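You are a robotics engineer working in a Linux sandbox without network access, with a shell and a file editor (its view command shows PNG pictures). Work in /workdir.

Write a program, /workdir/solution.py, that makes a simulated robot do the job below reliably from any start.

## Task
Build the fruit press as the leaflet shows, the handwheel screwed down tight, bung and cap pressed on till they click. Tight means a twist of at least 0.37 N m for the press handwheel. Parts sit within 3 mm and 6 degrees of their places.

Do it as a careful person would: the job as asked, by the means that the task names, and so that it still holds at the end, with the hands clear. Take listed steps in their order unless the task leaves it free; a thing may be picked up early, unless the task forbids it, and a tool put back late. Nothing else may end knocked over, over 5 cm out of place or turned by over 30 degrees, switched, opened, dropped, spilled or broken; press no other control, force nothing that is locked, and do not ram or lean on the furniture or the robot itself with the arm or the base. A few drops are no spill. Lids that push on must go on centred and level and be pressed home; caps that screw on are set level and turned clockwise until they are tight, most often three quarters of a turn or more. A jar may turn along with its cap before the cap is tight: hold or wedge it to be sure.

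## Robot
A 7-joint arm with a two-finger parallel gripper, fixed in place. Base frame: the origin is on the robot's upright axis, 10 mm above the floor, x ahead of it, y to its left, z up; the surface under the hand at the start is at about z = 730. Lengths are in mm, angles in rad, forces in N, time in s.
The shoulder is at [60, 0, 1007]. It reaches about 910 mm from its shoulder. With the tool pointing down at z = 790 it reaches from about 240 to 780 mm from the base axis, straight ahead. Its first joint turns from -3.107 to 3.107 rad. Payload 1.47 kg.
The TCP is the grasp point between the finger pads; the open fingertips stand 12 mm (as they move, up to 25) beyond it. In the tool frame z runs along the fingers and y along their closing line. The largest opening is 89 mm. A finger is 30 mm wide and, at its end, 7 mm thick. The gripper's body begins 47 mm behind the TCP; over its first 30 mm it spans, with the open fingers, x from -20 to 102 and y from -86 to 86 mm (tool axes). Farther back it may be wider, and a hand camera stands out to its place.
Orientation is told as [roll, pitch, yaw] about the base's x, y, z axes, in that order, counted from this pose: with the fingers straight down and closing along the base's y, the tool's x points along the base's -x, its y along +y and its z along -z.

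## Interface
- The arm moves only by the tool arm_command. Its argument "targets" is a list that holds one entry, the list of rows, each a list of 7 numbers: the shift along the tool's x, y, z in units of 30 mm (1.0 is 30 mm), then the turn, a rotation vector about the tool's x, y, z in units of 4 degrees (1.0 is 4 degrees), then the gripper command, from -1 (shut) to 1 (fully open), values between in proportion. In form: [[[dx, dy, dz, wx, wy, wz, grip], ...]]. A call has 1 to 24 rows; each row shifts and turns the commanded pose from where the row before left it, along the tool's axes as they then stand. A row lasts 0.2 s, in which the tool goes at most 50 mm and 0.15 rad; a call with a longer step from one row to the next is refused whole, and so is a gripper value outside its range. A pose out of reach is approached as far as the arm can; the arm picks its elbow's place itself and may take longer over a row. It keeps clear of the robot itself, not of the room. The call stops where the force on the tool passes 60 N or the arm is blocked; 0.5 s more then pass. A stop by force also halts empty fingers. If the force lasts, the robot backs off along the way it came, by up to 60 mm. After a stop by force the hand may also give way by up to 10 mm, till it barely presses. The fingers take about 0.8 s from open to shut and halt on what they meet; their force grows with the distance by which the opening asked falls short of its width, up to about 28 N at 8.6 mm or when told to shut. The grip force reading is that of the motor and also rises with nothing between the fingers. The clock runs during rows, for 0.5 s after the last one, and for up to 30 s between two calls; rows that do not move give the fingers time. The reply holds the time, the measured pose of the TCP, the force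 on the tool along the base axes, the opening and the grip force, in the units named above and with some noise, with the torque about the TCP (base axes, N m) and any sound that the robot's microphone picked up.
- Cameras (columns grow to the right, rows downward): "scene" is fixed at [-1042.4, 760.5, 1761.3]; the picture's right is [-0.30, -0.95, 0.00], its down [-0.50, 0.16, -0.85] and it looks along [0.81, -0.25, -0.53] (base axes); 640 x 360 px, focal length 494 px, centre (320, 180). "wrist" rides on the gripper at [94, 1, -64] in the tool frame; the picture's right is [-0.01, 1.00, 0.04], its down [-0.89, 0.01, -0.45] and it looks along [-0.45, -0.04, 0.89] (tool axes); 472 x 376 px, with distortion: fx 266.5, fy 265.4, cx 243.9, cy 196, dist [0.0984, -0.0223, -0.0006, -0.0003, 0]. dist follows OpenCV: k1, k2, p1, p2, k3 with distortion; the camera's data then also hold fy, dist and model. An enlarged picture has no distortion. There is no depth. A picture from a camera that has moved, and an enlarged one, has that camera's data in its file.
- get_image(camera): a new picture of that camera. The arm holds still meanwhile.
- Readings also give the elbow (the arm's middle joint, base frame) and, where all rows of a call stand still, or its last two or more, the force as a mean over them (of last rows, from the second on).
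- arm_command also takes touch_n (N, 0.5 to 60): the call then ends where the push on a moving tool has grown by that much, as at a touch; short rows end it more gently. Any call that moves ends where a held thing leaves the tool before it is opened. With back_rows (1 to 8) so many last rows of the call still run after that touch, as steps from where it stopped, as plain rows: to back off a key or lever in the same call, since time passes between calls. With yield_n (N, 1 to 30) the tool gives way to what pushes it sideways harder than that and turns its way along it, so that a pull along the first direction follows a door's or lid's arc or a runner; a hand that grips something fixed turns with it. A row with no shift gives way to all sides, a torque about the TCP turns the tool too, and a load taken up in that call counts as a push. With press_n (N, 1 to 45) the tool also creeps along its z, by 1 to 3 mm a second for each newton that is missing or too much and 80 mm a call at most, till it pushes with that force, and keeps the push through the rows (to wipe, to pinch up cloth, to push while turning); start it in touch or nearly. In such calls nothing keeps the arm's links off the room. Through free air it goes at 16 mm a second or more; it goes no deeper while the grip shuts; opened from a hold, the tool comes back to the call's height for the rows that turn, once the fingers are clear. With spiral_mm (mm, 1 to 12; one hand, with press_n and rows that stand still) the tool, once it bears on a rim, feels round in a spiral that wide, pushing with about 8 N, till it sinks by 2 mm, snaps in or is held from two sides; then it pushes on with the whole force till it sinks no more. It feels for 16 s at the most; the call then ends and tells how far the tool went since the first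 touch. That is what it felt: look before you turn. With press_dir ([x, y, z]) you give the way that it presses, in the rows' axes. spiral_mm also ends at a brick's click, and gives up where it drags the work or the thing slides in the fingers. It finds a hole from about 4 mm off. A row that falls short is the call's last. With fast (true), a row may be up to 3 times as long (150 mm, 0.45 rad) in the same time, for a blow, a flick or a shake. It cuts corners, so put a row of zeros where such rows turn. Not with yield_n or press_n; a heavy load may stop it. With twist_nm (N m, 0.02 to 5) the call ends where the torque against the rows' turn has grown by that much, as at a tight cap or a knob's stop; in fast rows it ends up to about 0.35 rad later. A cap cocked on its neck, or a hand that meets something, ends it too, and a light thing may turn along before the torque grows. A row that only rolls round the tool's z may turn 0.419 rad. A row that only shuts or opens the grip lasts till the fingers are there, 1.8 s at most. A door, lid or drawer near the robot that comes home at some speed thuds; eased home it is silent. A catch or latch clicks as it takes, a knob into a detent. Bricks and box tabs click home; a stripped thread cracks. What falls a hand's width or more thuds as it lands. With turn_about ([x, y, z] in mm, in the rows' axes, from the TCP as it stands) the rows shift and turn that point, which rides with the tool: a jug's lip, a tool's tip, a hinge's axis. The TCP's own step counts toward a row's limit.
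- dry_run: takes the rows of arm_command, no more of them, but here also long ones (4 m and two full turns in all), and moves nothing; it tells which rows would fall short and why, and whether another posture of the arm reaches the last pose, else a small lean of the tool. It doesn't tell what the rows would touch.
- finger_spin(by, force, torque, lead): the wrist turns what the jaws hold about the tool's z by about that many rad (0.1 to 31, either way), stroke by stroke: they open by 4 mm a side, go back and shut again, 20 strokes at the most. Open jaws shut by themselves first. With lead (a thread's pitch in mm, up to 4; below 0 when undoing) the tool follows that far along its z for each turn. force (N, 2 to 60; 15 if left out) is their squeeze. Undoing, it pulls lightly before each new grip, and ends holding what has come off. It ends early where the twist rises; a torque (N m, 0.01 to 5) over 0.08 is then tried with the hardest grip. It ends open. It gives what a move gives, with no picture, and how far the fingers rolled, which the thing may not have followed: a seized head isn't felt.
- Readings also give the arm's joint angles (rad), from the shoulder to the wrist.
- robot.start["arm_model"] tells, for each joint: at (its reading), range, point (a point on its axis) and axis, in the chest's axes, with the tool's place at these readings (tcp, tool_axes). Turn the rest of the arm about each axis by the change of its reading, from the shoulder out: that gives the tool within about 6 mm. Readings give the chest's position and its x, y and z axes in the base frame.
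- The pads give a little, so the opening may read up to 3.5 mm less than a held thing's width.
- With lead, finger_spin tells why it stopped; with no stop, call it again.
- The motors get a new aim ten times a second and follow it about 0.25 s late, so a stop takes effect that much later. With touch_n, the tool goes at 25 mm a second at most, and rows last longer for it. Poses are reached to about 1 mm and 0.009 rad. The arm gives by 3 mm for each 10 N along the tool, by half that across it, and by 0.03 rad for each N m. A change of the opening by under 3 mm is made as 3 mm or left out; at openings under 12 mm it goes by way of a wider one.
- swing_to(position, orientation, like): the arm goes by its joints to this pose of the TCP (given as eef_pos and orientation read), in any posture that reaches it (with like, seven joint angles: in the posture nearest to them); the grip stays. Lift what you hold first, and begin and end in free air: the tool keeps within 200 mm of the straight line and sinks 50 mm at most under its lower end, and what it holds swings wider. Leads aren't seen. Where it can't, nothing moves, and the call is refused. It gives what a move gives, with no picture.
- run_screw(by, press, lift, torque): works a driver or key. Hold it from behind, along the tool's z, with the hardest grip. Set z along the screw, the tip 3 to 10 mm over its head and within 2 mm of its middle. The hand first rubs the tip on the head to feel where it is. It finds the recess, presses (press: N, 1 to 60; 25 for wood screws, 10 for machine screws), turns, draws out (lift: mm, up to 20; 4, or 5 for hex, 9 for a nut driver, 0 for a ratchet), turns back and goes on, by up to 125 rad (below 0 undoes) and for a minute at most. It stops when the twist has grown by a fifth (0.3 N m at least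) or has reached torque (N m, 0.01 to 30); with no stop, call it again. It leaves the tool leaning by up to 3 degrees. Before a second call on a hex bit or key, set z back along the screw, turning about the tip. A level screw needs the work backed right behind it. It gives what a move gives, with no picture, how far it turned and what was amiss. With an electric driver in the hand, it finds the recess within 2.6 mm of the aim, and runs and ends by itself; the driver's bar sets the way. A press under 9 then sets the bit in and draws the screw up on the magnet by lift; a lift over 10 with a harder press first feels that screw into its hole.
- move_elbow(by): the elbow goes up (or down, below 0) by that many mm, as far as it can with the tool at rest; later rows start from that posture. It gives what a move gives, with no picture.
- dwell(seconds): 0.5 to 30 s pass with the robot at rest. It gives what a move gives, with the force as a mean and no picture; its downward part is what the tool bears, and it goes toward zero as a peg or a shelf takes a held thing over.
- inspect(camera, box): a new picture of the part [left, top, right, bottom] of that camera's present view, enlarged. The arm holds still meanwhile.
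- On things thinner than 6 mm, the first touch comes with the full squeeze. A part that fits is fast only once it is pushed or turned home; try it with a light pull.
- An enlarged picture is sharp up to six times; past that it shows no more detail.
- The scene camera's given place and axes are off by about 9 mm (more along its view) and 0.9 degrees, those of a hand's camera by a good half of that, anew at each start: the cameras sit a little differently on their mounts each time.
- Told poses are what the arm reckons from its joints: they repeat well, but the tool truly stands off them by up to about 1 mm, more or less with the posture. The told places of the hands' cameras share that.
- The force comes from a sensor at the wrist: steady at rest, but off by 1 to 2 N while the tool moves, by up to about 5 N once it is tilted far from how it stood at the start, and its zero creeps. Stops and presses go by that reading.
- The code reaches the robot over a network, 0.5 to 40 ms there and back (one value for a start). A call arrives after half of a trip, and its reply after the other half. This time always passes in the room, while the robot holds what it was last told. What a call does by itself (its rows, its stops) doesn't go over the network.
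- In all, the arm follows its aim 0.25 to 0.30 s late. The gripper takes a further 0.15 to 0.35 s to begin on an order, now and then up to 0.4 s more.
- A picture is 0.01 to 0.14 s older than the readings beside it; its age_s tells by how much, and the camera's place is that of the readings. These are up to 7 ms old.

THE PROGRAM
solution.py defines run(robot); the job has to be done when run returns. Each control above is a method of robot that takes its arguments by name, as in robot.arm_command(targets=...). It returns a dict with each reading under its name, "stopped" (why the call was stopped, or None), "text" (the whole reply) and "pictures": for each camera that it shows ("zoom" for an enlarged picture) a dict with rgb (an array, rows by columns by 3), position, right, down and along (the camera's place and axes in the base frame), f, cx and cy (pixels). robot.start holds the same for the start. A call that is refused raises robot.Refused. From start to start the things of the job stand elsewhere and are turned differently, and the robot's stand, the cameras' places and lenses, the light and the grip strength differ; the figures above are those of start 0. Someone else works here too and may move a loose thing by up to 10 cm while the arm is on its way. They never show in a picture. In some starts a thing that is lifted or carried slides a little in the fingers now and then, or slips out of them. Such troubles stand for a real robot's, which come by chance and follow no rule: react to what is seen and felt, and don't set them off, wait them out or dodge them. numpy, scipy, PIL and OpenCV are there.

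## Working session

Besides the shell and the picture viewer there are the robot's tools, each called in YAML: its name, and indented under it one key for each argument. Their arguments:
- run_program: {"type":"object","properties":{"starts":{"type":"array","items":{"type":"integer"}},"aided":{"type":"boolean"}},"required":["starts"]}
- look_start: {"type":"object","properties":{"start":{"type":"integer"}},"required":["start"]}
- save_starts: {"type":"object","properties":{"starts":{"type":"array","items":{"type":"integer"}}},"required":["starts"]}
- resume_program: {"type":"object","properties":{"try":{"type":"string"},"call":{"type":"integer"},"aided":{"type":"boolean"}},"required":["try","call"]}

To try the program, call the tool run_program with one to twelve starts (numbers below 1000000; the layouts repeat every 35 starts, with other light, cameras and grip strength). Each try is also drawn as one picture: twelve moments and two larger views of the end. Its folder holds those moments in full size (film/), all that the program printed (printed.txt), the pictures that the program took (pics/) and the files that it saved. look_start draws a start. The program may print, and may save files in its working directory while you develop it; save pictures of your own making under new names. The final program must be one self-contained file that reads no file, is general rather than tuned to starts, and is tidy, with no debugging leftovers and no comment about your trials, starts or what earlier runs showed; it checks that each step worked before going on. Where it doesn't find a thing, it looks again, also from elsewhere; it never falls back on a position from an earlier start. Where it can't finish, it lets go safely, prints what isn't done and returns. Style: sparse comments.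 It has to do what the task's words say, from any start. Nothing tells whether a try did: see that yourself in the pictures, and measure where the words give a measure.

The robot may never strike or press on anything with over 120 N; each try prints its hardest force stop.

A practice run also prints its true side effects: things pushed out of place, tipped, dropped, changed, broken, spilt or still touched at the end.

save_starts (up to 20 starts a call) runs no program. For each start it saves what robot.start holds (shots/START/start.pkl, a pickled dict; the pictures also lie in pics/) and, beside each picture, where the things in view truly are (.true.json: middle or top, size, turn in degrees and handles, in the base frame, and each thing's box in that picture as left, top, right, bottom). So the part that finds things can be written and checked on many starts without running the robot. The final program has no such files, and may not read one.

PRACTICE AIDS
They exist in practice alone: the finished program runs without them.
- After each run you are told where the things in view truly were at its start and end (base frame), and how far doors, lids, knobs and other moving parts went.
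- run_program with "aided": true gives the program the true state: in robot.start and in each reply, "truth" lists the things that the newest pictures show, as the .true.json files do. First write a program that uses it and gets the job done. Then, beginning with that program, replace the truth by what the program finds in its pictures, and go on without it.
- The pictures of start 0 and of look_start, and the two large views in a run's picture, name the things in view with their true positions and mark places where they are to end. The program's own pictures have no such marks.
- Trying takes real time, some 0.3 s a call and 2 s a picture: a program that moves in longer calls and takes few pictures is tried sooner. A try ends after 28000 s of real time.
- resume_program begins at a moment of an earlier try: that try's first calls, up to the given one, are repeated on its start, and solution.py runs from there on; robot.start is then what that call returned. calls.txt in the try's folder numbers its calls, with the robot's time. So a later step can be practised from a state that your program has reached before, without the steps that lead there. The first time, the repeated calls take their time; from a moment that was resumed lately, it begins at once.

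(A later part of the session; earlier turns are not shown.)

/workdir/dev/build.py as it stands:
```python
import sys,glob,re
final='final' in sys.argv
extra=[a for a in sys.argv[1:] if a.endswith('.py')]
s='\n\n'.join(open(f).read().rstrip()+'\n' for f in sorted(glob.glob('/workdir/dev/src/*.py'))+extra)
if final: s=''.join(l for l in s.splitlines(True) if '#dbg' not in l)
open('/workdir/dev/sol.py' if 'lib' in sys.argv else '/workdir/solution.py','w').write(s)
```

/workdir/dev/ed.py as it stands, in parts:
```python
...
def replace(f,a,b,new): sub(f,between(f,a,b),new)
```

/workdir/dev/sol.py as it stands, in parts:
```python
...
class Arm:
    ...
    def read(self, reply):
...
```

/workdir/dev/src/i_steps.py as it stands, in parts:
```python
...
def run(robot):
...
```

```bash
cd /workdir; sed -n 1670,2079p solution.py
```

```text
        """Takes a part so that it can go to one of the goals, and returns that goal."""
        for _ in range(6):
            if np.any(np.abs(self.arm.reply["joint angles"][2::2]) > (1.2, 1.5, 2)):
                self.go_neutral()
            plan = thing.pose.tilt < 0.05 and self.plan(thing, self.ranked(thing, grasps(thing)), goals, ignore)
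            if plan:
                self.take(thing, plan[0])
                return plan[1]
            if not self.rearrange(thing):
                self.look_for(thing, thing.middle)
        raise Trouble(f"no grip was found for the {thing.kind}")


PARTS = ("full rack", "hoop", "pressing plate", "block", "block", "handwheel", "thrust ring", "cap", "drain grid",
         "bung")
ORDER = ("bung", "drain grid", *["stave"] * 10, "hoop", "pressing plate", "block", "block", "thrust ring",
         "handwheel", "cap")
STACK = (49, 109, 129, 149)
PITCH, WHEEL_SEAT, ROLL_LIMIT = 6.0, 157.0, 2.3
TIGHT, WIND_UP = 0.37, 8.5  # N m, and N m per rad once the handwheel bears
FAINT = collections.defaultdict(lambda: 0.125, {"full rack": 0, "handwheel": 0.065, "bung": 0.085})
SLIDE = 10.0  # the most that a part may have slid in the fingers
PROBES = [radius * heading(2 * np.pi * np.arange(count) / count)
          for radius, count in ((0, 1), (0, 1), (1.4, 6), (2.8, 12))]


class Builder(Handler):
    def take_stock(self):
        """Finds every part, and has a closer look at those that show faintly."""
        bench, doubtful = self.bench, []
        edges = self.table_edges(self.size_up_base())
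        for kind in PARTS:
            score, thing = bench.spot(kind, edges, RESTS.get(kind, [UPRIGHT])[0])
            bench.things.append(thing)
            doubtful += [thing] * bool(score < FAINT[kind])
        rack, = bench.all("full rack")
        bench.things.remove(rack)
        bench.things.append(Thing("rack", rack.pose, bench.size))
        bench.things += [Thing("stave", Pose(rack.at(slot), rack.pose.R), bench.size) for slot in RACK_SLOTS]
        bench.mark_extent(thing for thing in bench.things if thing not in doubtful)
        for thing in doubtful:
            self.look_for(thing, thing.middle, neighbours=False)
        bench.mark_extent(bench.things)

    def seat(self, height, radius=0.0, angle=0.0):
        base = self.bench.base
        return Pose(base.at(radius * heading(angle) + height * UP), base.pose.R @ yawed(angle))

    def base_shift(self, view):
        """How the base shows in a view against where it is thought to be."""
        base, seen = self.bench.base, self.bench.base.copy()
        support = fit(seen, [view], freedom(level=1.5, height=0.3, yaw=0.004), (5, 2.5, 1.5), self.others(base))
        if support < 0.25:
            raise BaseMoved("the base does not show where it was")
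        return seen.pose @ base.pose.inv()

    def find_base_again(self):
        bench, near = self.bench, self.seat(FLOOR).p
        views = [self.camera.zoom(near, 220) for _ in self.standpoints(near, 400, [(1.2, 0.3), (0, 0), (-1.2, 0.3)])]
        bench.move_base(bench.find_base(views, reddest_disc(views, bench.table + 45)).pose @ bench.base.pose.inv())

    def line_up(self, goal, gap):
        """Hovers over a goal on the base, and returns the tool pose for it as the hand camera sees it."""
        self.go(goal @ self.hold.inv() + gap * UP)
        self.check_hold()
        return self.base_shift(self.camera.zoom(self.seat(60).p, 115)) @ goal @ self.hold.inv()

    def engage(self, mouth, depth, force, gap=14):
        """Feels the held part into, or onto, what begins at the pose mouth."""
        arm = self.arm
        for offsets in PROBES:
            tool, clear = self.line_up(mouth, gap), 12
            arm.follow([tool + gap * UP, tool + clear * UP], 14)
            for offset in offsets:
                arm.follow([tool + offset + clear * UP], 5)
                arm.feel(-(clear + depth) * UP, force, 1.5)
                if arm.pose.p[2] < tool.p[2] - 0.6 * depth:
                    return
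                clear = arm.pose.p[2] - tool.p[2] + 6
                arm.follow([tool + offset + clear * UP], 8)
        raise Trouble(f"the {self.held.kind} would not go in")

    def set_on(self, mouth, depth):
        """Lowers the held part onto what begins at the pose mouth, and returns the tool pose for that."""
        arm = self.arm
        tool = self.line_up(mouth, 14)
        arm.follow([tool + 6 * UP], 5)
        arm.feel(-(6 + depth) * UP, 4.5, 1.2)
        return tool

    def lower(self, height, force, beyond=8):
        """Lowers the held part till it bears, and returns how far its foot is above that height."""
        foot = lambda: (self.arm.pose @ self.hold).p[2] - height
        for extra in (0, 2, 5):
            if foot() < 8 or not self.arm.feel(-(foot() - 4) * UP, force + extra):
                self.arm.feel(-(foot() + beyond) * UP, force + extra, 1.5)
            if foot() < 2.5:
                break
        return foot()

    def thread(self, thing, seat):
        """Slides a part down the spindle."""
        top = self.seat(SPINDLE_TOP)
        deepest = {"drain grid": top + -100 * UP, "pressing plate": seat + 6 * UP}.get(thing.kind, seat)
        goal = self.fetch(thing, turned(deepest, 24))
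        self.engage(Pose(top.p, goal.R), 6, 5)
        if self.lower(deepest.p[2], 6, 8 * (deepest is seat)) > SLIDE:
            raise Trouble(f"the {thing.kind} does not go down")
        self.let_go(Pose(seat.p, goal.R))

    def set_stave(self, thing, seat):
        goal = self.fetch(thing, turned(seat, 2), [self.bench.base, *self.bench.all("stave")])
        self.engage(goal + (SOCKET_TOP - FLOOR) * thing.size * UP, 7, 8, 88)
        if self.lower(seat.p[2], 5) > SLIDE:
            raise Trouble("the stave does not go down")
        self.let_go(goal)

    def set_hoop(self, thing, seat):
        """Lowers the hoop as far as the inner finger allows; it clings to the staves, so is not lifted again."""
        arm = self.arm
        goal = self.fetch(thing, turned(seat, 20), [self.bench.base, *self.bench.all("stave")])
        tool = self.line_up(Pose(self.seat(STAVE_TOP).p, goal.R), 10)
        arm.follow([tool + 3.5 * UP], 5)
        arm.feel(-(self.fingertip_height() - 1.5) * UP, 10, 1.5)
        self.let_go(goal, 14)

    def settle_hoop(self, thing, seat):
        for force in (15, 15, 25, 35):
            level = self.press_hoop(force)
            self.centre_hoop()
            self.right_staves()
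            if level and np.linalg.norm(self.hoop_offset()[0]) < 3 and self.centre_hoop():
                return
        raise Trouble(f"the {thing.kind} does not sit level and centred")

    def recheck_hoop(self, thing, seat):
        if np.linalg.norm(self.hoop_offset()[0]) > 1.9 and not self.centre_hoop():
            raise Trouble(f"the {thing.kind} has pushed the hoop off centre")

    def fingertip_height(self):
        return (self.arm.pose @ [0, 0, fingertip(0)] - self.seat(STAVE_TOP).p)[2]

    def press_flange(self, point, force):
        """Bears on the hoop with the shut fingers."""
        self.go(pinch(point + 24 * UP, azimuth(point), 0, 0), 0)
        self.arm.feel(-25 * UP, 2, 1.5)
        self.arm.press(force)

    def press_hoop(self, force):
        """Presses on four sides, and tells whether the hoop is down."""
        centre, heights = self.seat(STAVE_TOP).p, []
        for angle in azimuth(centre) + np.array([0, 2, 1, 3]) * np.pi / 2:
            self.press_flange(centre + 61 * self.bench.size * heading(angle), force)
            self.arm.ease()
            heights.append(self.fingertip_height())
            self.arm.follow([self.arm.aim + 10 * UP], 4)
        return np.ptp(heights) < 1.5 and np.mean(heights) < 5

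    def centre_hoop(self):
        """Nudges the hoop to the middle from outside, and tells whether it is there."""
        arm = self.arm
        for beyond in (1, 1.4, 2, 2.5, 2.5):
            offset, centre = self.hoop_offset()
            if np.linalg.norm(offset) < 1.3:
                return True
            out = unit(offset)
            yaw = azimuth(centre) + wrap(2 * (np.arctan2(out[1], out[0]) - azimuth(centre))) / 2
            start = pinch(centre - 5 * UP + (69 * self.bench.size + 15 + 12) * out, yaw, 0, 0)
            self.go(start + 30 * UP, 0)
            arm.feel(-30 * UP, 3)
            arm.feel(-(12 + beyond) * out, 9, 1.2)
            arm.follow([start], 4)
        return np.linalg.norm(self.hoop_offset()[0]) < 2.3

    def right_staves(self):
        """Squeezes each stave against the hoop, which brings back any that leans inward."""
        arm, bench, width = self.arm, self.bench, 16.5 * self.bench.size
        reliefs = self.graded_reliefs(bench.all("stave") + bench.all("hoop"))
        for angle in np.arange(10) * np.pi / 5:
            spot = self.seat(STAVE_TOP - 8, 60.5, angle)
            poses = [pinch(spot.p, spot.yaw + side * np.pi / 2, lean * DEG, width)
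                     for side in (-1, 1) for lean in (30, 38)]
            pose = min(poses, key=lambda pose: self.awkwardness(pose, [width + 24], reliefs))
            self.go(pose + 24 * UP, width + 24)
            if arm.feel(-24 * UP, 4, 3) and arm.pose.p[2] > pose.p[2] + 4:
                raise Trouble("the fingers do not get over the hoop")
            arm.jaws(width)
            arm.jaws(width + 18)
            arm.follow([pose + 24 * UP], 6)

    def hoop_offset(self):
        """How far the hoop is from the base's middle, and that middle."""
        for _ in self.standpoints(self.seat(HOOP_SEAT).p, 250, [(0, 0), (1.5, 0), (-1.5, 0)]):
            seat = self.base_shift(self.camera.zoom(self.seat(60).p, 115)) @ self.seat(HOOP_SEAT)
            hoop, views = Thing("hoop", seat, self.bench.size), [self.camera.zoom(seat.p, 85)]
            support = fit(hoop, views, freedom(level=2, height=0.5, growth=0.01), (8, 4, 1.5))
            if support > 0.22:
                return (hoop.pose.p - seat.p) * [1, 1, 0], seat.p
        raise Missing("the hoop does not show on the staves")

    def start_fit(self, thing, seat):
        """Sets the bung or the cap on its seat, as far as the pads can push it."""
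        arm = self.arm
        goal = self.fetch(thing, turned(seat, 24))
        arm.heard = ""
        tool = self.set_on(goal + 9.5 * thing.size * UP, 4)
        arm.press(15, 10)
        arm.ease()
        self.let_go(tool @ self.hold + (arm.pose.p - tool.p) * UP)

    def press_home(self, thing, seat):
        """Presses on a part's top with the shut fingers until it snaps in."""
        arm, top = self.arm, thing.at(2 * thing.bounds.middle)
        reliefs = self.graded_reliefs([thing])
        pose = min((pinch(top, yaw, 0, 0) for yaw in np.arange(0, 360, 10) * DEG),
                   key=lambda pose: self.awkwardness(pose + -4 * UP, [0], reliefs))
        self.go(pose + 12 * UP, 0)
        if not arm.feel(-22 * UP, 3, 1.5):
            raise Missing(f"the {thing.kind} is not on its seat")
        for force in range(15, 50, 5):
            arm.press(force, 6)
            if "snap" in arm.heard:
                break
        else:
            arm.feel(-5 * UP, 12, 0.5)
        arm.ease()
        thing.pose += (arm.pose.p - pose.p) * UP
        arm.follow([arm.aim + 12 * UP], 4)
        if "snap" not in arm.heard:
            raise Missing(f"the {thing.kind} does not snap in")

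    def start_wheel(self, thing, seat):
        """Turns the wheel onto the spindle until the thread holds it."""
        arm = self.arm
        goal = self.fetch(thing, turned(seat, 24))
        for _ in range(3):
            tool = self.set_on(Pose(self.seat(SPINDLE_TOP).p, goal.R), 4)
            arm.press(3)
            thing.pose = tool @ self.hold + (arm.pose.p - tool.p) * UP
            self.turn_wheel(min(1.5, ROLL_LIMIT + 0.5 - arm.reply["joint angles"][6]), 0.1, 0.2)
            if arm.pose.p[2] < tool.p[2] - 4 or arm.feel(5 * UP, 3, 1):
                return self.let_go(thing.pose, 14)
        raise Trouble("the handwheel does not take the thread")

    def screw_wheel(self, thing, seat):
        axis = thing.pose.p
        self.feel_wheel(thing)
        self.fetch(thing, [thing.pose])
        thing.pose += (axis - thing.pose.p) * [1, 1, 0]
        try:
            self.regrip_wheel()
            self.screw_down(thing)
            self.tighten_wheel()
        finally:
            self.let_go(thing.pose, 22)

    def feel_wheel(self, wheel):
        """Finds the wheel's height on the spindle by touch."""
        arm, yaw = self.arm, azimuth(wheel.pose.p)
        pose = pinch(wheel.at([0, 0, 18]) + 23 * heading(yaw + np.pi / 2), yaw, 0, 0)
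        self.go(pose + 9 * UP, 0)
        if not arm.feel((self.seat(WHEEL_SEAT - 15).p - wheel.pose.p) * UP, 2, 1.5):
            raise Missing("the handwheel is not on the spindle")
        wheel.pose += (arm.pose.p - pose.p) * UP
        arm.follow([arm.aim + 10 * UP], 4)

    def turn_wheel(self, angle, pace, twist):
        """Turns the held wheel clockwise by pace a row, and tells whether the twist stopped it."""
        arm, wheel = self.arm, self.held
        start, lead = arm.pose, PITCH * wheel.size / (2 * np.pi)
        screwed = lambda a: Pose(wheel.pose.p - lead * a * UP, yawed(-a)) @ Pose(-wheel.pose.p)
        rows = arm.rows([screwed(a) @ arm.aim for a in np.linspace(0, angle, int(angle / pace) + 2)[1:]], 30, 0.145)
        why = arm.send(rows, press_n=2, twist_nm=twist)
        arm.resync_loaded()
        done = angle / 2 + wrap(start.yaw - arm.pose.yaw - angle / 2)
        wheel.pose = screwed(done) @ wheel.pose
        if start.p[2] - arm.pose.p[2] < lead * done - 1.5:
            wheel.pose += UP * (lead * done - start.p[2] + arm.pose.p[2])
        return bool(why)

    def regrip_wheel(self):
        """Opens, rolls back by as many knobs as the wrist allows and shuts again."""
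        arm, wheel = self.arm, self.held
        grasp = next(grasps(wheel))
        arm.jaws(grasp.width + 22)
        knobs = int((arm.reply["joint angles"][6] + ROLL_LIMIT) / (np.pi / 3))
        first = round(wrap(arm.pose.yaw - (wheel.pose @ grasp.tool).yaw) / (np.pi / 3))
        poses = [wheel.pose @ Pose(R=yawed((first + k) * np.pi / 3)) @ grasp.tool for k in range(knobs + 1)]
        arm.follow(poses)
        arm.follow(poses[-1:])
        self.idle_twist = arm.twist
        arm.jaws(0)
        self.hold = poses[-1].inv() @ wheel.pose

    def screw_down(self, wheel):
        """Runs the wheel down its thread, the last of the way slowly, until it bears."""
        arm, seat = self.arm, self.seat(WHEEL_SEAT).p[2]
        for _ in range(16):
            if arm.reply["joint angles"][6] > ROLL_LIMIT - 0.7:
                self.regrip_wheel()
            room = ROLL_LIMIT - arm.reply["joint angles"][6]
            free = (wheel.pose.p[2] - seat - 1.5) / (PITCH * wheel.size) * 2 * np.pi
            stiff = self.turn_wheel(min(free, room), 0.14, 0.2) if free > 0.2 else self.turn_wheel(room, 0.02, 0.18)
            if stiff and free < 2:
                return
        raise Trouble("the handwheel does not run down")

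    def tighten_wheel(self):
        """Turns on briskly till the twist holds, bearing down so that the base keeps its grip on the table."""
        arm = self.arm
        for force in (10, 14, 18):
            width, twists = arm.width, [0, 0, 0]
            arm.press(force)
            for _ in range(8):
                arm.press(force, 1, np.clip((TIGHT + 0.3 - twists[-1]) / WIND_UP, 0.2 * DEG, 3.5 * DEG))
                twists = twists[1:] + [arm.twist - self.idle_twist]
                if np.median(twists) > TIGHT + 0.13 or arm.width > width + 1.5:
                    break
            arm.ease()
            self.held.pose = Pose(self.held.pose.p, yawed((arm.pose @ self.hold).yaw + (arm.width - width) / 21))
            if np.median(twists) > TIGHT + 0.06:
                return
            self.regrip_wheel()
        raise Trouble("the handwheel does not get tight")

    def sits_at(self, thing, seat):
        play = 8 if thing.kind == "hoop" else 2.5
        return apart(thing.pose.p, seat.p) < play and thing.pose.tilt < 0.2 and thing.pose.p[2] < seat.p[2] + 3 * play

    def trade_stave(self, thing):
        """Goes on with a stave from the rack instead, which may make room round one that is hemmed in."""
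        distance = lambda stave: apart(stave.middle, self.seat(0).p)
        loose = [stave for stave in self.bench.all("stave") if distance(stave) > 110]
        if thing in loose and len(loose) > 1:
            spare = min((stave for stave in loose if stave is not thing), key=distance)
            thing.pose, spare.pose = spare.pose, thing.pose

    def fit_part(self, thing, where, place, finish=None):
        """Places a part and makes it fast, setting about it anew after a mishap."""
        placed, mishap, last_seen = False, None, None
        for _ in range(12):
            try:
                if self.held:
                    self.put_aside()
                if isinstance(mishap, OutOfReach):
                    self.go_neutral()
                if isinstance(mishap, BaseMoved):
                    self.find_base_again()
                seat = self.seat(*where)
                if last_seen is not None:
                    self.look_for(thing, last_seen, [seat])
                    placed, last_seen = self.sits_at(thing, seat), None
                if not placed:
                    place(thing, seat)
                    placed = True
                return finish and finish(thing, seat)
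            except Lost:
                raise
            except Trouble as trouble:
                print(f"{thing.kind}: {trouble}")
                if isinstance(trouble, OutOfReach) and isinstance(mishap, OutOfReach) and not self.held:
                    self.trade_stave(thing)
                mishap = trouble
                if isinstance(trouble, Dropped):
                    self.held, last_seen = None, self.arm.pose @ self.hold @ thing.bounds.middle
                elif last_seen is None and (isinstance(trouble, Missing) or not (placed or self.held)):
                    last_seen = thing.middle
        raise mishap

    def steps(self):
        """For each part in the leaflet's order: the part, its seat, how it is placed and how it is made fast."""
        parts = self.bench.all
        yield parts("bung")[0], (DRAIN_TOP - 9, DRAIN_RADIUS), self.start_fit, self.press_home
        yield parts("drain grid")[0], (FLOOR,), self.thread
        for k, stave in enumerate(sorted(parts("stave"), key=lambda stave: apart(stave.middle, self.seat(0).p))):
            yield stave, (FLOOR, SOCKET_RADIUS, k * np.pi / 5), self.set_stave
        yield parts("hoop")[0], (HOOP_SEAT,), self.set_hoop, self.settle_hoop
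        yield parts("pressing plate")[0], (STACK[0],), self.thread, self.recheck_hoop
        for part, height in zip(parts("block") + parts("thrust ring"), STACK[1:]):
            yield part, (height,), self.thread
        yield parts("handwheel")[0], (SPINDLE_TOP - 8,), self.start_wheel, self.screw_wheel
        yield parts("cap")[0], (SPINDLE_TOP - 10,), self.start_fit, self.press_home

    def stand_clear(self):
        """Puts down whatever is held, and takes the hand up and away."""
        if self.held:
            try:
                self.put_aside()
            except Trouble:
                self.arm.feel(-400 * UP, 3)
                self.let_go(self.arm.pose @ self.hold)
        self.go_neutral()


def run(robot):
    builder, undone = Builder(robot), list(ORDER)
    failures = Trouble, robot.Refused, ValueError, cv2.error
    try:
        builder.take_stock()
        for step in builder.steps():
            builder.fit_part(*step)
            undone.pop(0)
    except failures as trouble:
        print(f"Stopped: {trouble}. Not fitted: {', '.join(undone)}.")
    try:
        builder.stand_clear()
    except failures as trouble:
        print(f"The hand could not be taken clear: {trouble}.")
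```

```bash
cd /workdir; python3 - <<'E'
p='dev/src/i_steps.py'
s=open(p).read()
i=s.index("def run(robot)")
print(s[i:])
E
```

```text
def run(robot):
    builder, undone = Builder(robot), list(ORDER)
    failures = Trouble, robot.Refused, ValueError, cv2.error
    try:
        builder.take_stock()
        for step in builder.steps():
            print(step[0].kind.split()[-1], builder.arm.reply["t"]); save_state(builder, "s%02d.pkl" % (len(ORDER) - len(undone)))  #dbg
            builder.fit_part(*step)
            undone.pop(0)
    except failures as trouble:
        print(f"Stopped: {trouble}. Not fitted: {', '.join(undone)}.")
    final_report(builder)  #dbg
    try:
        builder.stand_clear()
    except failures as trouble:
        print(f"The hand could not be taken clear: {trouble}.")
    print(" " * 2900)  #dbg
```

```bash
cd /workdir; python3 - <<'E'
p='dev/src/i_steps.py'
s=open(p).read()
old="""            undone.pop(0)
    except failures"""
new="""            undone.pop(0)
        print("The press is built.")
    except failures"""
assert old in s
open(p,'w').write(s.replace(old,new))
E
python3 dev/build.py final; python3 -m py_compile solution.py; tail -18 solution.py; cp solution.py /tmp/final_v1.py; rm -rf /tmp/src_060; cp -r dev/src /tmp/src_060; df -h /workdir | tail -1; free -m | head -2; ps aux --sort=-%cpu | head -4 | cut -c1-150
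```

```text
def run(robot):
    builder, undone = Builder(robot), list(ORDER)
    failures = Trouble, robot.Refused, ValueError, cv2.error
    try:
        builder.take_stock()
        for step in builder.steps():
            builder.fit_part(*step)
            undone.pop(0)
        print("The press is built.")
    except failures as trouble:
        print(f"Stopped: {trouble}. Not fitted: {', '.join(undone)}.")
    try:
        builder.stand_clear()
    except failures as trouble:
        print(f"The hand could not be taken clear: {trouble}.")


/dev/vda        252G  8.8G   73G  11% /
               total        used        free      shared  buff/cache   available
Mem:            3983         386        3175          13         684        3597
USER       PID %CPU %MEM    VSZ   RSS TTY      STAT START   TIME COMMAND
root         1  0.3  0.3  66032 14320 ?        S<Ll 00:55   4:03 /process_api --firecracker-init --addr 0.0.0.0:2024 --max-ws-buffer-size 32768 --bloc
root      8534  0.2  0.0      0     0 ?        I    10:16   1:31 [kdamond.0]
```

run_program:
  starts: [38,47,49,52,61,62,63,64,65,66,67,68]

```text
start 38: the program ran to its end; ended at 1460 s after 1032 calls; force stops 0; side effects: none; picture: runs/060_start38/film.png
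truly, at the start (base frame, mm): oak stave middle [24.0, 640.0, 782.0], turned -137.0 degrees; oak stave middle [53.0, 609.0, 782.0], turned -137.0 degrees; oak stave middle [81.0, 579.0, 782.0], turned -137.0 degrees; oak stave middle [109.0, 549.0, 782.0], turned -137.0 degrees; oak stave middle [137.0, 519.0, 782.0], turned -140.0 degrees; oak stave middle [70.0, 683.0, 782.0], turned -137.0 degrees; oak stave middle [99.0, 652.0, 782.0], turned -137.0 degrees; oak stave middle [127.0, 622.0, 782.0], turned -137.0 degrees; oak stave middle [155.0, 592.0, 782.0], turned -137.0 degrees; oak stave middle [183.0, 562.0, 782.0], turned -137.0 degrees; basket hoop middle [846.0, 290.0, 742.0], turned 47.0 degrees; drain grid middle [585.0, 245.0, 739.0], turned 42.0 degrees; pressing plate middle [578.0, 394.0, 761.0], turned -61.0 degrees; pressing block middle [742.0, 161.0, 741.0], turned -148.0 degrees; pressing block middle [405.0, 300.0, 741.0], turned 102.0 degrees; thrust ring middle [281.0, 407.0, 736.0], turned -115.0 degrees
truly, at the end (base frame, mm): oak stave middle [396.0, 463.0, 809.0], turned -44.0 degrees; oak stave middle [385.0, 527.0, 809.0], turned -117.0 degrees; oak stave middle [444.0, 558.0, 809.0], turned 171.0 degrees; oak stave middle [491.0, 512.0, 809.0], turned -81.0 degrees; oak stave middle [485.0, 478.0, 809.0], turned -117.0 degrees; oak stave middle [380.0, 494.0, 809.0], turned 99.0 degrees; oak stave middle [409.0, 552.0, 809.0], turned -154.0 degrees; oak stave middle [474.0, 542.0, 809.0], turned -44.0 degrees; oak stave middle [461.0, 453.0, 809.0], turned -153.0 degrees; oak stave middle [427.0, 448.0, 809.0], turned 172.0 degrees; basket hoop middle [434.0, 503.0, 846.0], turned -35.0 degrees; pressing plate middle [435.0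, 503.0, 810.0], turned -169.0 degrees; pressing block middle [436.0, 502.0, 850.0], turned -109.0 degrees; pressing block middle [436.0, 503.0, 869.0], turned 77.0 degrees; thrust ring middle [435.0, 502.0, 883.0], turned -133.0 degrees; press handwheel middle [435.0, 503.0, 896.0], turned -55.0 degrees
stave: it slipped out of the fingers
hoop: it slipped out of the fingers
cap: the cap does not show where it was
The press is built.

start 47: the program ran to its end; ended at 1379 s after 930 calls; force stops 0; side effects: none; picture: runs/060_start47/film.png
truly, at the start (base frame, mm): oak stave middle [46.0, 666.0, 781.0], turned -130.0 degrees; oak stave middle [76.0, 640.0, 781.0], turned -130.0 degrees; oak stave middle [107.0, 614.0, 781.0], turned -130.0 degrees; oak stave middle [138.0, 588.0, 781.0], turned -130.0 degrees; oak stave middle [168.0, 561.0, 781.0], turned -130.0 degrees; oak stave middle [86.0, 712.0, 781.0], turned -130.0 degrees; oak stave middle [116.0, 686.0, 781.0], turned -130.0 degrees; oak stave middle [147.0, 660.0, 781.0], turned -130.0 degrees; oak stave middle [177.0, 634.0, 781.0], turned -130.0 degrees; oak stave middle [208.0, 608.0, 781.0], turned -130.0 degrees; basket hoop middle [499.0, 336.0, 742.0], turned 39.0 degrees; drain grid middle [711.0, 271.0, 740.0], turned -12.0 degrees; pressing plate middle [626.0, 442.0, 761.0], turned 126.0 degrees; pressing block middle [304.0, 666.0, 742.0], turned 56.0 degrees; pressing block middle [715.0, 106.0, 742.0], turned 27.0 degrees; thrust ring middle [439.0, 262.0, 736.0], turned 162.0 degrees
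truly, at the end (base frame, mm): oak stave middle [338.0, 533.0, 808.0], turned -127.0 degrees; oak stave middle [400.0, 551.0, 808.0], turned 161.0 degrees; oak stave middle [436.0, 498.0, 808.0], turned -92.0 degrees; oak stave middle [396.0, 447.0, 808.0], turned -163.0 degrees; oak stave middle [336.0, 469.0, 808.0], turned -56.0 degrees; oak stave middle [366.0, 552.0, 808.0], turned -164.0 degrees; oak stave middle [426.0, 531.0, 808.0], turned -56.0 degrees; oak stave middle [424.0, 466.0, 808.0], turned -129.0 degrees; oak stave middle [362.0, 448.0, 808.0], turned 160.0 degrees; oak stave middle [326.0, 501.0, 808.0], turned -91.0 degrees; basket hoop middle [381.0, 500.0, 843.0], turned 60.0 degrees; pressing plate middle [381.0, 500.0, 809.0], turned 125.0 degrees; pressing block middle [382.0, 499.0, 847.0], turned 174.0 degrees; pressing block middle [382.0, 498.0, 866.0], turned -161.0 degrees; thrust ring middle [381.0, 500.0, 879.0], turned -171.0 degrees; press handwheel middle [381.0, 499.0, 892.0], turned -133.0 degrees
hoop: it slipped out of the fingers
The press is built.

start 49: the program ran to its end; ended at 1165 s after 777 calls; force stops 0; side effects: none; picture: runs/060_start49/film.png
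truly, at the start (base frame, mm): oak stave middle [30.0, 528.0, 784.0], turned -121.0 degrees; oak stave middle [65.0, 507.0, 784.0], turned -121.0 degrees; oak stave middle [99.0, 486.0, 784.0], turned -121.0 degrees; oak stave middle [134.0, 464.0, 784.0], turned -121.0 degrees; oak stave middle [168.0, 443.0, 784.0], turned -121.0 degrees; oak stave middle [62.0, 580.0, 784.0], turned -121.0 degrees; oak stave middle [97.0, 559.0, 784.0], turned -121.0 degrees; oak stave middle [131.0, 538.0, 784.0], turned -121.0 degrees; oak stave middle [166.0, 517.0, 784.0], turned -121.0 degrees; oak stave middle [200.0, 496.0, 784.0], turned -121.0 degrees; basket hoop middle [476.0, 75.0, 745.0], turned 65.0 degrees; drain grid middle [778.0, 56.0, 743.0], turned -103.0 degrees; pressing plate middle [593.0, 194.0, 764.0], turned 148.0 degrees; pressing block middle [685.0, 119.0, 745.0], turned 43.0 degrees; pressing block middle [569.0, -8.0, 745.0], turned -26.0 degrees; thrust ring middle [367.0, 143.0, 739.0], turned -85.0 degrees
truly, at the end (base frame, mm): oak stave middle [333.0, 362.0, 811.0], turned -76.0 degrees; oak stave middle [358.0, 422.0, 811.0], turned -149.0 degrees; oak stave middle [422.0, 417.0, 811.0], turned 140.0 degrees; oak stave middle [438.0, 354.0, 811.0], turned -112.0 degrees; oak stave middle [382.0, 320.0, 811.0], turned 176.0 degrees; oak stave middle [336.0, 395.0, 811.0], turned -112.0 degrees; oak stave middle [391.0, 430.0, 811.0], turned 175.0 degrees; oak stave middle [440.0, 388.0, 811.0], turned -76.0 degrees; oak stave middle [416.0, 328.0, 811.0], turned -148.0 degrees; oak stave middle [351.0, 334.0, 811.0], turned 140.0 degrees; basket hoop middle [387.0, 375.0, 847.0], turned 120.0 degrees; pressing plate middle [387.0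, 376.0, 812.0], turned 177.0 degrees; pressing block middle [386.0, 376.0, 851.0], turned 78.0 degrees; pressing block middle [386.0, 376.0, 870.0], turned 38.0 degrees; thrust ring middle [387.0, 375.0, 884.0], turned -64.0 degrees; press handwheel middle [387.0, 375.0, 896.0], turned 22.0 degrees
thrust ring: it slipped out of the fingers
The press is built.

start 52: the program ran to its end; ended at 1566 s after 1111 calls; force stops 0; side effects: none; picture: runs/060_start52/film.png
truly, at the start (base frame, mm): oak stave middle [179.0, 602.0, 788.0], turned -148.0 degrees; oak stave middle [202.0, 567.0, 788.0], turned -148.0 degrees; oak stave middle [225.0, 531.0, 788.0], turned 30.0 degrees; oak stave middle [247.0, 495.0, 788.0], turned -148.0 degrees; oak stave middle [270.0, 460.0, 788.0], turned -148.0 degrees; oak stave middle [234.0, 637.0, 788.0], turned -148.0 degrees; oak stave middle [256.0, 601.0, 788.0], turned -148.0 degrees; oak stave middle [279.0, 566.0, 788.0], turned -148.0 degrees; oak stave middle [302.0, 530.0, 788.0], turned -148.0 degrees; oak stave middle [324.0, 494.0, 788.0], turned -148.0 degrees; basket hoop middle [562.0, 42.0, 747.0], turned 85.0 degrees; drain grid middle [647.0, -74.0, 745.0], turned -62.0 degrees; pressing plate middle [689.0, 253.0, 767.0], turned 169.0 degrees; pressing block middle [894.0, 124.0, 747.0], turned 45.0 degrees; pressing block middle [74.0, 579.0, 747.0], turned -129.0 degrees; thrust ring middle [424.0, 136.0, 741.0], turned -132.0 degrees
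truly, at the end (base frame, mm): oak stave middle [495.0, 301.0, 817.0], turned 143.0 degrees; oak stave middle [476.0, 365.0, 817.0], turned -108.0 degrees; oak stave middle [531.0, 404.0, 817.0], turned -1.0 degrees; oak stave middle [585.0, 364.0, 817.0], turned -73.0 degrees; oak stave middle [563.0, 300.0, 817.0], turned -146.0 degrees; oak stave middle [475.0, 330.0, 817.0], turned -73.0 degrees; oak stave middle [497.0, 394.0, 817.0], turned -145.0 degrees; oak stave middle [565.0, 393.0, 817.0], turned 142.0 degrees; oak stave middle [584.0, 328.0, 817.0], turned -109.0 degrees; oak stave middle [528.0, 289.0, 817.0], turned 179.0 degrees; basket hoop middle [530.0, 347.0, 854.0], turned 118.0 degrees; pressing plate middle [531.0, 346.0, 817.0], turned 43.0 degrees; pressing block middle [530.0, 347.0, 878.0], turned 4.0 degrees; pressing block middle [530.0, 346.0, 858.0], turned 40.0 degrees; thrust ring middle [530.0, 347.0, 892.0], turned -120.0 degrees; press handwheel middle [530.0, 347.0, 905.0], turned 122.0 degrees
stave: it slipped out of the fingers
stave: the stave would not go in
handwheel: it slipped out of the fingers
The press is built.

start 61: the program ran to its end; ended at 1229 s after 841 calls; force stops 0; side effects: none; picture: runs/060_start61/film.png
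truly, at the start (base frame, mm): oak stave middle [528.0, 469.0, 779.0], turned -166.0 degrees; oak stave middle [538.0, 431.0, 779.0], turned 14.0 degrees; oak stave middle [548.0, 392.0, 779.0], turned 17.0 degrees; oak stave middle [558.0, 354.0, 779.0], turned -166.0 degrees; oak stave middle [568.0, 315.0, 779.0], turned -166.0 degrees; oak stave middle [587.0, 484.0, 779.0], turned -166.0 degrees; oak stave middle [597.0, 446.0, 779.0], turned -166.0 degrees; oak stave middle [607.0, 407.0, 779.0], turned -166.0 degrees; oak stave middle [617.0, 369.0, 779.0], turned -166.0 degrees; oak stave middle [627.0, 331.0, 779.0], turned -166.0 degrees; basket hoop middle [379.0, -106.0, 740.0], turned -111.0 degrees; drain grid middle [347.0, -280.0, 738.0], turned 180.0 degrees; pressing plate middle [580.0, -363.0, 759.0], turned -23.0 degrees; pressing block middle [444.0, -273.0, 740.0], turned -174.0 degrees; pressing block middle [534.0, -210.0, 740.0], turned 4.0 degrees; thrust ring middle [685.0, 70.0, 734.0], turned -61.0 degrees
truly, at the end (base frame, mm): oak stave middle [563.0, 211.0, 805.0], turned -174.0 degrees; oak stave middle [618.0, 178.0, 805.0], turned -67.0 degrees; oak stave middle [603.0, 116.0, 805.0], turned 42.0 degrees; oak stave middle [540.0, 111.0, 805.0], turned 149.0 degrees; oak stave middle [515.0, 169.0, 805.0], turned -103.0 degrees; oak stave middle [532.0, 198.0, 805.0], turned -139.0 degrees; oak stave middle [596.0, 203.0, 805.0], turned 150.0 degrees; oak stave middle [620.0, 145.0, 805.0], turned -104.0 degrees; oak stave middle [573.0, 104.0, 805.0], turned -176.0 degrees; oak stave middle [519.0, 136.0, 805.0], turned 113.0 degrees; basket hoop middle [568.0, 158.0, 840.0], turned -71.0 degrees; pressing plate middle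 [568.0, 158.0, 806.0], turned 6.0 degrees; pressing block middle [568.0, 158.0, 844.0], turned 53.0 degrees; pressing block middle [567.0, 158.0, 862.0], turned -130.0 degrees; thrust ring middle [569.0, 157.0, 876.0], turned -61.0 degrees; press handwheel middle [568.0, 157.0, 888.0], turned 96.0 degrees
The press is built.

start 62: the program ran to its end; ended at 1307 s after 901 calls; force stops 0; side effects: none; picture: runs/060_start62/film.png
truly, at the start (base frame, mm): oak stave middle [335.0, 678.0, 784.0], turned -173.0 degrees; oak stave middle [340.0, 638.0, 784.0], turned -173.0 degrees; oak stave middle [345.0, 598.0, 784.0], turned -173.0 degrees; oak stave middle [350.0, 558.0, 784.0], turned -173.0 degrees; oak stave middle [355.0, 518.0, 784.0], turned -173.0 degrees; oak stave middle [396.0, 685.0, 784.0], turned -173.0 degrees; oak stave middle [401.0, 645.0, 784.0], turned -173.0 degrees; oak stave middle [406.0, 605.0, 784.0], turned -176.0 degrees; oak stave middle [411.0, 565.0, 784.0], turned -173.0 degrees; oak stave middle [416.0, 525.0, 784.0], turned -173.0 degrees; basket hoop middle [454.0, 54.0, 745.0], turned -87.0 degrees; drain grid middle [413.0, -84.0, 743.0], turned 18.0 degrees; pressing plate middle [554.0, -181.0, 764.0], turned 12.0 degrees; pressing block middle [601.0, 94.0, 745.0], turned -72.0 degrees; pressing block middle [716.0, -67.0, 745.0], turned 46.0 degrees; thrust ring middle [355.0, 238.0, 739.0], turned -41.0 degrees
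truly, at the end (base frame, mm): oak stave middle [485.0, 376.0, 811.0], turned -117.0 degrees; oak stave middle [543.0, 404.0, 811.0], turned 171.0 degrees; oak stave middle [588.0, 358.0, 811.0], turned -81.0 degrees; oak stave middle [558.0, 301.0, 811.0], turned -153.0 degrees; oak stave middle [495.0, 312.0, 811.0], turned 135.0 degrees; oak stave middle [509.0, 399.0, 811.0], turned -153.0 degrees; oak stave middle [573.0, 389.0, 811.0], turned 135.0 degrees; oak stave middle [582.0, 325.0, 811.0], turned -117.0 degrees; oak stave middle [525.0, 296.0, 811.0], turned 172.0 degrees; oak stave middle [479.0, 342.0, 811.0], turned -81.0 degrees; basket hoop middle [533.0, 350.0, 847.0], turned -41.0 degrees; pressing plate middle [534.0, 350.0, 812.0], turned -85.0 degrees; pressing block middle [534.0, 350.0, 850.0], turned -64.0 degrees; pressing block middle [534.0, 349.0, 869.0], turned -141.0 degrees; thrust ring middle [534.0, 350.0, 883.0], turned -48.0 degrees; press handwheel middle [534.0, 350.0, 895.0], turned -78.0 degrees
bung: it slipped out of the fingers
The press is built.

start 63: the program ran to its end; ended at 1204 s after 847 calls; force stops 0; side effects: none; picture: runs/060_start63/film.png
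truly, at the start (base frame, mm): oak stave middle [474.0, 304.0, 779.0], turned -165.0 degrees; oak stave middle [485.0, 265.0, 779.0], turned -165.0 degrees; oak stave middle [495.0, 226.0, 779.0], turned -165.0 degrees; oak stave middle [506.0, 188.0, 779.0], turned -165.0 degrees; oak stave middle [517.0, 149.0, 779.0], turned -165.0 degrees; oak stave middle [533.0, 320.0, 779.0], turned -165.0 degrees; oak stave middle [543.0, 281.0, 779.0], turned -165.0 degrees; oak stave middle [554.0, 243.0, 779.0], turned -165.0 degrees; oak stave middle [565.0, 204.0, 779.0], turned -165.0 degrees; oak stave middle [575.0, 165.0, 779.0], turned -165.0 degrees; basket hoop middle [525.0, -272.0, 740.0], turned -64.0 degrees; drain grid middle [505.0, -460.0, 738.0], turned -89.0 degrees; pressing plate middle [743.0, -204.0, 759.0], turned -180.0 degrees; pressing block middle [459.0, -29.0, 740.0], turned 130.0 degrees; pressing block middle [709.0, 186.0, 740.0], turned 168.0 degrees; thrust ring middle [419.0, 192.0, 734.0], turned 113.0 degrees
truly, at the end (base frame, mm): oak stave middle [646.0, 31.0, 806.0], turned -155.0 degrees; oak stave middle [708.0, 17.0, 806.0], turned 133.0 degrees; oak stave middle [715.0, -47.0, 806.0], turned -120.0 degrees; oak stave middle [657.0, -72.0, 806.0], turned 169.0 degrees; oak stave middle [614.0, -25.0, 806.0], turned 96.0 degrees; oak stave middle [679.0, 34.0, 806.0], turned 168.0 degrees; oak stave middle [722.0, -14.0, 806.0], turned 97.0 degrees; oak stave middle [691.0, -69.0, 806.0], turned -156.0 degrees; oak stave middle [627.0, -55.0, 806.0], turned 134.0 degrees; oak stave middle [621.0, 8.0, 806.0], turned -119.0 degrees; basket hoop middle [668.0, -20.0, 841.0], turned -40.0 degrees; pressing plate middle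 [669.0, -19.0, 807.0], turned -48.0 degrees; pressing block middle [667.0, -20.0, 864.0], turned 99.0 degrees; pressing block middle [667.0, -19.0, 845.0], turned -94.0 degrees; thrust ring middle [669.0, -19.0, 877.0], turned 82.0 degrees; press handwheel middle [668.0, -19.0, 889.0], turned -53.0 degrees
stave: it slipped out of the fingers
stave: it slipped out of the fingers
block: the fingers did not close on the block
The press is built.

start 64: the program ran to its end; ended at 1108 s after 746 calls; force stops 0; side effects: none; picture: runs/060_start64/film.png
truly, at the start (base frame, mm): oak stave middle [384.0, 316.0, 783.0], turned -180.0 degrees; oak stave middle [384.0, 277.0, 783.0], turned -180.0 degrees; oak stave middle [384.0, 238.0, 783.0], turned -180.0 degrees; oak stave middle [384.0, 199.0, 783.0], turned -180.0 degrees; oak stave middle [384.0, 160.0, 783.0], turned -180.0 degrees; oak stave middle [443.0, 316.0, 783.0], turned -180.0 degrees; oak stave middle [443.0, 277.0, 783.0], turned -180.0 degrees; oak stave middle [443.0, 238.0, 783.0], turned -180.0 degrees; oak stave middle [443.0, 199.0, 783.0], turned -180.0 degrees; oak stave middle [443.0, 160.0, 783.0], turned 177.0 degrees; basket hoop middle [429.0, -270.0, 745.0], turned 91.0 degrees; drain grid middle [506.0, -462.0, 743.0], turned 37.0 degrees; pressing plate middle [740.0, -452.0, 763.0], turned -30.0 degrees; pressing block middle [632.0, -297.0, 745.0], turned -12.0 degrees; pressing block middle [349.0, -73.0, 745.0], turned -131.0 degrees; thrust ring middle [585.0, 139.0, 739.0], turned 69.0 degrees
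truly, at the end (base frame, mm): oak stave middle [496.0, 39.0, 809.0], turned -172.0 degrees; oak stave middle [551.0, 10.0, 809.0], turned 116.0 degrees; oak stave middle [540.0, -51.0, 809.0], turned -136.0 degrees; oak stave middle [478.0, -60.0, 809.0], turned 152.0 degrees; oak stave middle [451.0, -4.0, 809.0], turned -100.0 degrees; oak stave middle [528.0, 34.0, 809.0], turned 153.0 degrees; oak stave middle [556.0, -23.0, 809.0], turned -100.0 degrees; oak stave middle [511.0, -66.0, 809.0], turned -172.0 degrees; oak stave middle [455.0, -36.0, 809.0], turned 116.0 degrees; oak stave middle [466.0, 25.0, 809.0], turned -136.0 degrees; basket hoop middle [503.0, -13.0, 843.0], turned 134.0 degrees; pressing plate middle [504.0, -13.0, 810.0], turned 58.0 degrees; pressing block middle [503.0, -13.0, 847.0], turned -133.0 degrees; pressing block middle [503.0, -12.0, 865.0], turned 63.0 degrees; thrust ring middle [503.0, -13.0, 878.0], turned 56.0 degrees; press handwheel middle [503.0, -13.0, 890.0], turned 85.0 degrees
The press is built.

start 65: the program ran to its end; ended at 1246 s after 854 calls; force stops 0; side effects: none; picture: runs/060_start65/film.png
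truly, at the start (base frame, mm): oak stave middle [-4.0, 615.0, 800.0], turned -133.0 degrees; oak stave middle [27.0, 586.0, 800.0], turned -133.0 degrees; oak stave middle [58.0, 557.0, 800.0], turned -133.0 degrees; oak stave middle [89.0, 528.0, 800.0], turned -133.0 degrees; oak stave middle [121.0, 499.0, 800.0], turned -133.0 degrees; oak stave middle [40.0, 662.0, 800.0], turned -133.0 degrees; oak stave middle [71.0, 633.0, 800.0], turned 47.0 degrees; oak stave middle [102.0, 604.0, 800.0], turned -133.0 degrees; oak stave middle [134.0, 575.0, 800.0], turned -133.0 degrees; oak stave middle [165.0, 547.0, 800.0], turned -133.0 degrees; basket hoop middle [399.0, 191.0, 758.0], turned 129.0 degrees; drain grid middle [525.0, 66.0, 756.0], turned -96.0 degrees; pressing plate middle [560.0, 265.0, 778.0], turned -101.0 degrees; pressing block middle [677.0, 396.0, 758.0], turned 55.0 degrees; pressing block middle [625.0, 131.0, 758.0], turned -77.0 degrees; thrust ring middle [535.0, 355.0, 752.0], turned -128.0 degrees
truly, at the end (base frame, mm): oak stave middle [276.0, 494.0, 828.0], turned -129.0 degrees; oak stave middle [342.0, 512.0, 828.0], turned 159.0 degrees; oak stave middle [379.0, 454.0, 828.0], turned -93.0 degrees; oak stave middle [336.0, 401.0, 828.0], turned -165.0 degrees; oak stave middle [273.0, 426.0, 828.0], turned -58.0 degrees; oak stave middle [306.0, 513.0, 828.0], turned -166.0 degrees; oak stave middle [370.0, 488.0, 828.0], turned 122.0 degrees; oak stave middle [366.0, 421.0, 828.0], turned -131.0 degrees; oak stave middle [301.0, 404.0, 828.0], turned 158.0 degrees; oak stave middle [264.0, 460.0, 828.0], turned -93.0 degrees; basket hoop middle [322.0, 458.0, 866.0], turned 137.0 degrees; pressing plate middle [322.0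, 457.0, 829.0], turned 74.0 degrees; pressing block middle [321.0, 458.0, 869.0], turned -41.0 degrees; pressing block middle [320.0, 457.0, 890.0], turned -171.0 degrees; thrust ring middle [322.0, 457.0, 904.0], turned -102.0 degrees; press handwheel middle [321.0, 457.0, 917.0], turned -106.0 degrees
hoop: the fingers did not close on the hoop
The press is built.

start 66: the program ran to its end; ended at 1088 s after 715 calls; force stops 0; side effects: none; picture: runs/060_start66/film.png
truly, at the start (base frame, mm): oak stave middle [137.0, 619.0, 790.0], turned -144.0 degrees; oak stave middle [160.0, 588.0, 790.0], turned -144.0 degrees; oak stave middle [183.0, 556.0, 790.0], turned -144.0 degrees; oak stave middle [206.0, 525.0, 790.0], turned 37.0 degrees; oak stave middle [229.0, 493.0, 790.0], turned -144.0 degrees; oak stave middle [185.0, 655.0, 790.0], turned -144.0 degrees; oak stave middle [208.0, 623.0, 790.0], turned -144.0 degrees; oak stave middle [231.0, 591.0, 790.0], turned -144.0 degrees; oak stave middle [254.0, 560.0, 790.0], turned -144.0 degrees; oak stave middle [277.0, 528.0, 790.0], turned -144.0 degrees; basket hoop middle [461.0, 174.0, 752.0], turned -49.0 degrees; drain grid middle [528.0, -4.0, 750.0], turned -109.0 degrees; pressing plate middle [624.0, 207.0, 770.0], turned 144.0 degrees; pressing block middle [368.0, 646.0, 752.0], turned -23.0 degrees; pressing block middle [722.0, 235.0, 752.0], turned -162.0 degrees; thrust ring middle [287.0, 257.0, 746.0], turned 96.0 degrees
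truly, at the end (base frame, mm): oak stave middle [357.0, 390.0, 816.0], turned -79.0 degrees; oak stave middle [384.0, 445.0, 816.0], turned -150.0 degrees; oak stave middle [447.0, 438.0, 816.0], turned -44.0 degrees; oak stave middle [457.0, 376.0, 816.0], turned 65.0 degrees; oak stave middle [401.0, 346.0, 816.0], turned 172.0 degrees; oak stave middle [361.0, 422.0, 816.0], turned -116.0 degrees; oak stave middle [417.0, 452.0, 816.0], turned 173.0 degrees; oak stave middle [462.0, 408.0, 816.0], turned -80.0 degrees; oak stave middle [434.0, 352.0, 816.0], turned -151.0 degrees; oak stave middle [372.0, 361.0, 816.0], turned -43.0 degrees; basket hoop middle [410.0, 399.0, 851.0], turned -16.0 degrees; pressing plate middle [410.0, 400.0, 817.0], turned 176.0 degrees; pressing block middle [410.0, 398.0, 873.0], turned 97.0 degrees; pressing block middle [410.0, 399.0, 854.0], turned 4.0 degrees; thrust ring middle [409.0, 398.0, 886.0], turned 126.0 degrees; press handwheel middle [409.0, 399.0, 898.0], turned -139.0 degrees
The press is built.

start 67: the program ran to its end; ended at 1115 s after 745 calls; force stops 0; side effects: none; picture: runs/060_start67/film.png
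truly, at the start (base frame, mm): oak stave middle [194.0, 640.0, 798.0], turned -126.0 degrees; oak stave middle [227.0, 616.0, 798.0], turned -126.0 degrees; oak stave middle [260.0, 592.0, 798.0], turned -126.0 degrees; oak stave middle [293.0, 568.0, 798.0], turned -126.0 degrees; oak stave middle [326.0, 544.0, 798.0], turned -126.0 degrees; oak stave middle [231.0, 690.0, 798.0], turned -126.0 degrees; oak stave middle [263.0, 666.0, 798.0], turned -126.0 degrees; oak stave middle [296.0, 642.0, 798.0], turned -126.0 degrees; oak stave middle [329.0, 618.0, 798.0], turned -126.0 degrees; oak stave middle [362.0, 594.0, 798.0], turned -126.0 degrees; basket hoop middle [478.0, 172.0, 758.0], turned -60.0 degrees; drain grid middle [654.0, 139.0, 756.0], turned -154.0 degrees; pressing plate middle [635.0, 294.0, 777.0], turned -109.0 degrees; pressing block middle [748.0, 238.0, 758.0], turned 114.0 degrees; pressing block middle [545.0, -4.0, 758.0], turned -73.0 degrees; thrust ring middle [389.0, 282.0, 752.0], turned 18.0 degrees
truly, at the end (base frame, mm): oak stave middle [409.0, 457.0, 825.0], turned -119.0 degrees; oak stave middle [468.0, 484.0, 825.0], turned 169.0 degrees; oak stave middle [512.0, 436.0, 825.0], turned -85.0 degrees; oak stave middle [479.0, 379.0, 825.0], turned -156.0 degrees; oak stave middle [416.0, 392.0, 825.0], turned -47.0 degrees; oak stave middle [402.0, 423.0, 825.0], turned -83.0 degrees; oak stave middle [433.0, 480.0, 825.0], turned -154.0 degrees; oak stave middle [497.0, 467.0, 825.0], turned -47.0 degrees; oak stave middle [505.0, 403.0, 825.0], turned -119.0 degrees; oak stave middle [446.0, 376.0, 825.0], turned 168.0 degrees; basket hoop middle [458.0, 429.0, 861.0], turned -38.0 degrees; pressing plate middle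 [457.0, 430.0, 826.0], turned 139.0 degrees; pressing block middle [456.0, 430.0, 884.0], turned 20.0 degrees; pressing block middle [456.0, 430.0, 865.0], turned -2.0 degrees; thrust ring middle [457.0, 430.0, 898.0], turned 45.0 degrees; press handwheel middle [457.0, 430.0, 910.0], turned -30.0 degrees
The press is built.

start 68: the program ran to its end; ended at 1325 s after 885 calls; force stops 0; side effects: none; picture: runs/060_start68/film.png
truly, at the start (base frame, mm): oak stave middle [534.0, 24.0, 794.0], turned 149.0 degrees; oak stave middle [513.0, -10.0, 794.0], turned 149.0 degrees; oak stave middle [492.0, -44.0, 794.0], turned 146.0 degrees; oak stave middle [471.0, -78.0, 794.0], turned 149.0 degrees; oak stave middle [450.0, -112.0, 794.0], turned 149.0 degrees; oak stave middle [586.0, -8.0, 794.0], turned 149.0 degrees; oak stave middle [565.0, -42.0, 794.0], turned 149.0 degrees; oak stave middle [544.0, -76.0, 794.0], turned 149.0 degrees; oak stave middle [523.0, -110.0, 794.0], turned 149.0 degrees; oak stave middle [502.0, -144.0, 794.0], turned 149.0 degrees; basket hoop middle [177.0, -452.0, 756.0], turned -104.0 degrees; drain grid middle [51.0, -634.0, 754.0], turned -70.0 degrees; pressing plate middle [315.0, -550.0, 774.0], turned 132.0 degrees; pressing block middle [440.0, -644.0, 755.0], turned -70.0 degrees; pressing block middle [583.0, 133.0, 755.0], turned 61.0 degrees; thrust ring middle [277.0, -159.0, 750.0], turned -83.0 degrees
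truly, at the end (base frame, mm): oak stave middle [410.0, -270.0, 821.0], turned 117.0 degrees; oak stave middle [398.0, -333.0, 821.0], turned -135.0 degrees; oak stave middle [336.0, -343.0, 821.0], turned 152.0 degrees; oak stave middle [308.0, -285.0, 821.0], turned 79.0 degrees; oak stave middle [353.0, -241.0, 821.0], turned -172.0 degrees; oak stave middle [386.0, -246.0, 821.0], turned 153.0 degrees; oak stave middle [414.0, -303.0, 821.0], turned 81.0 degrees; oak stave middle [369.0, -348.0, 821.0], turned -172.0 degrees; oak stave middle [312.0, -319.0, 821.0], turned 117.0 degrees; oak stave middle [323.0, -256.0, 821.0], turned -136.0 degrees; basket hoop middle [360.0, -294.0, 856.0], turned -81.0 degrees; pressing plate middle [362.0, -295.0, 822.0], turned 139.0 degrees; pressing block middle [362.0, -295.0, 879.0], turned 177.0 degrees; pressing block middle [362.0, -294.0, 860.0], turned 9.0 degrees; thrust ring middle [361.0, -295.0, 892.0], turned 74.0 degrees; press handwheel middle [361.0, -294.0, 904.0], turned 133.0 degrees
handwheel: it slipped out of the fingers
cap: it slipped out of the fingers
The press is built.
```

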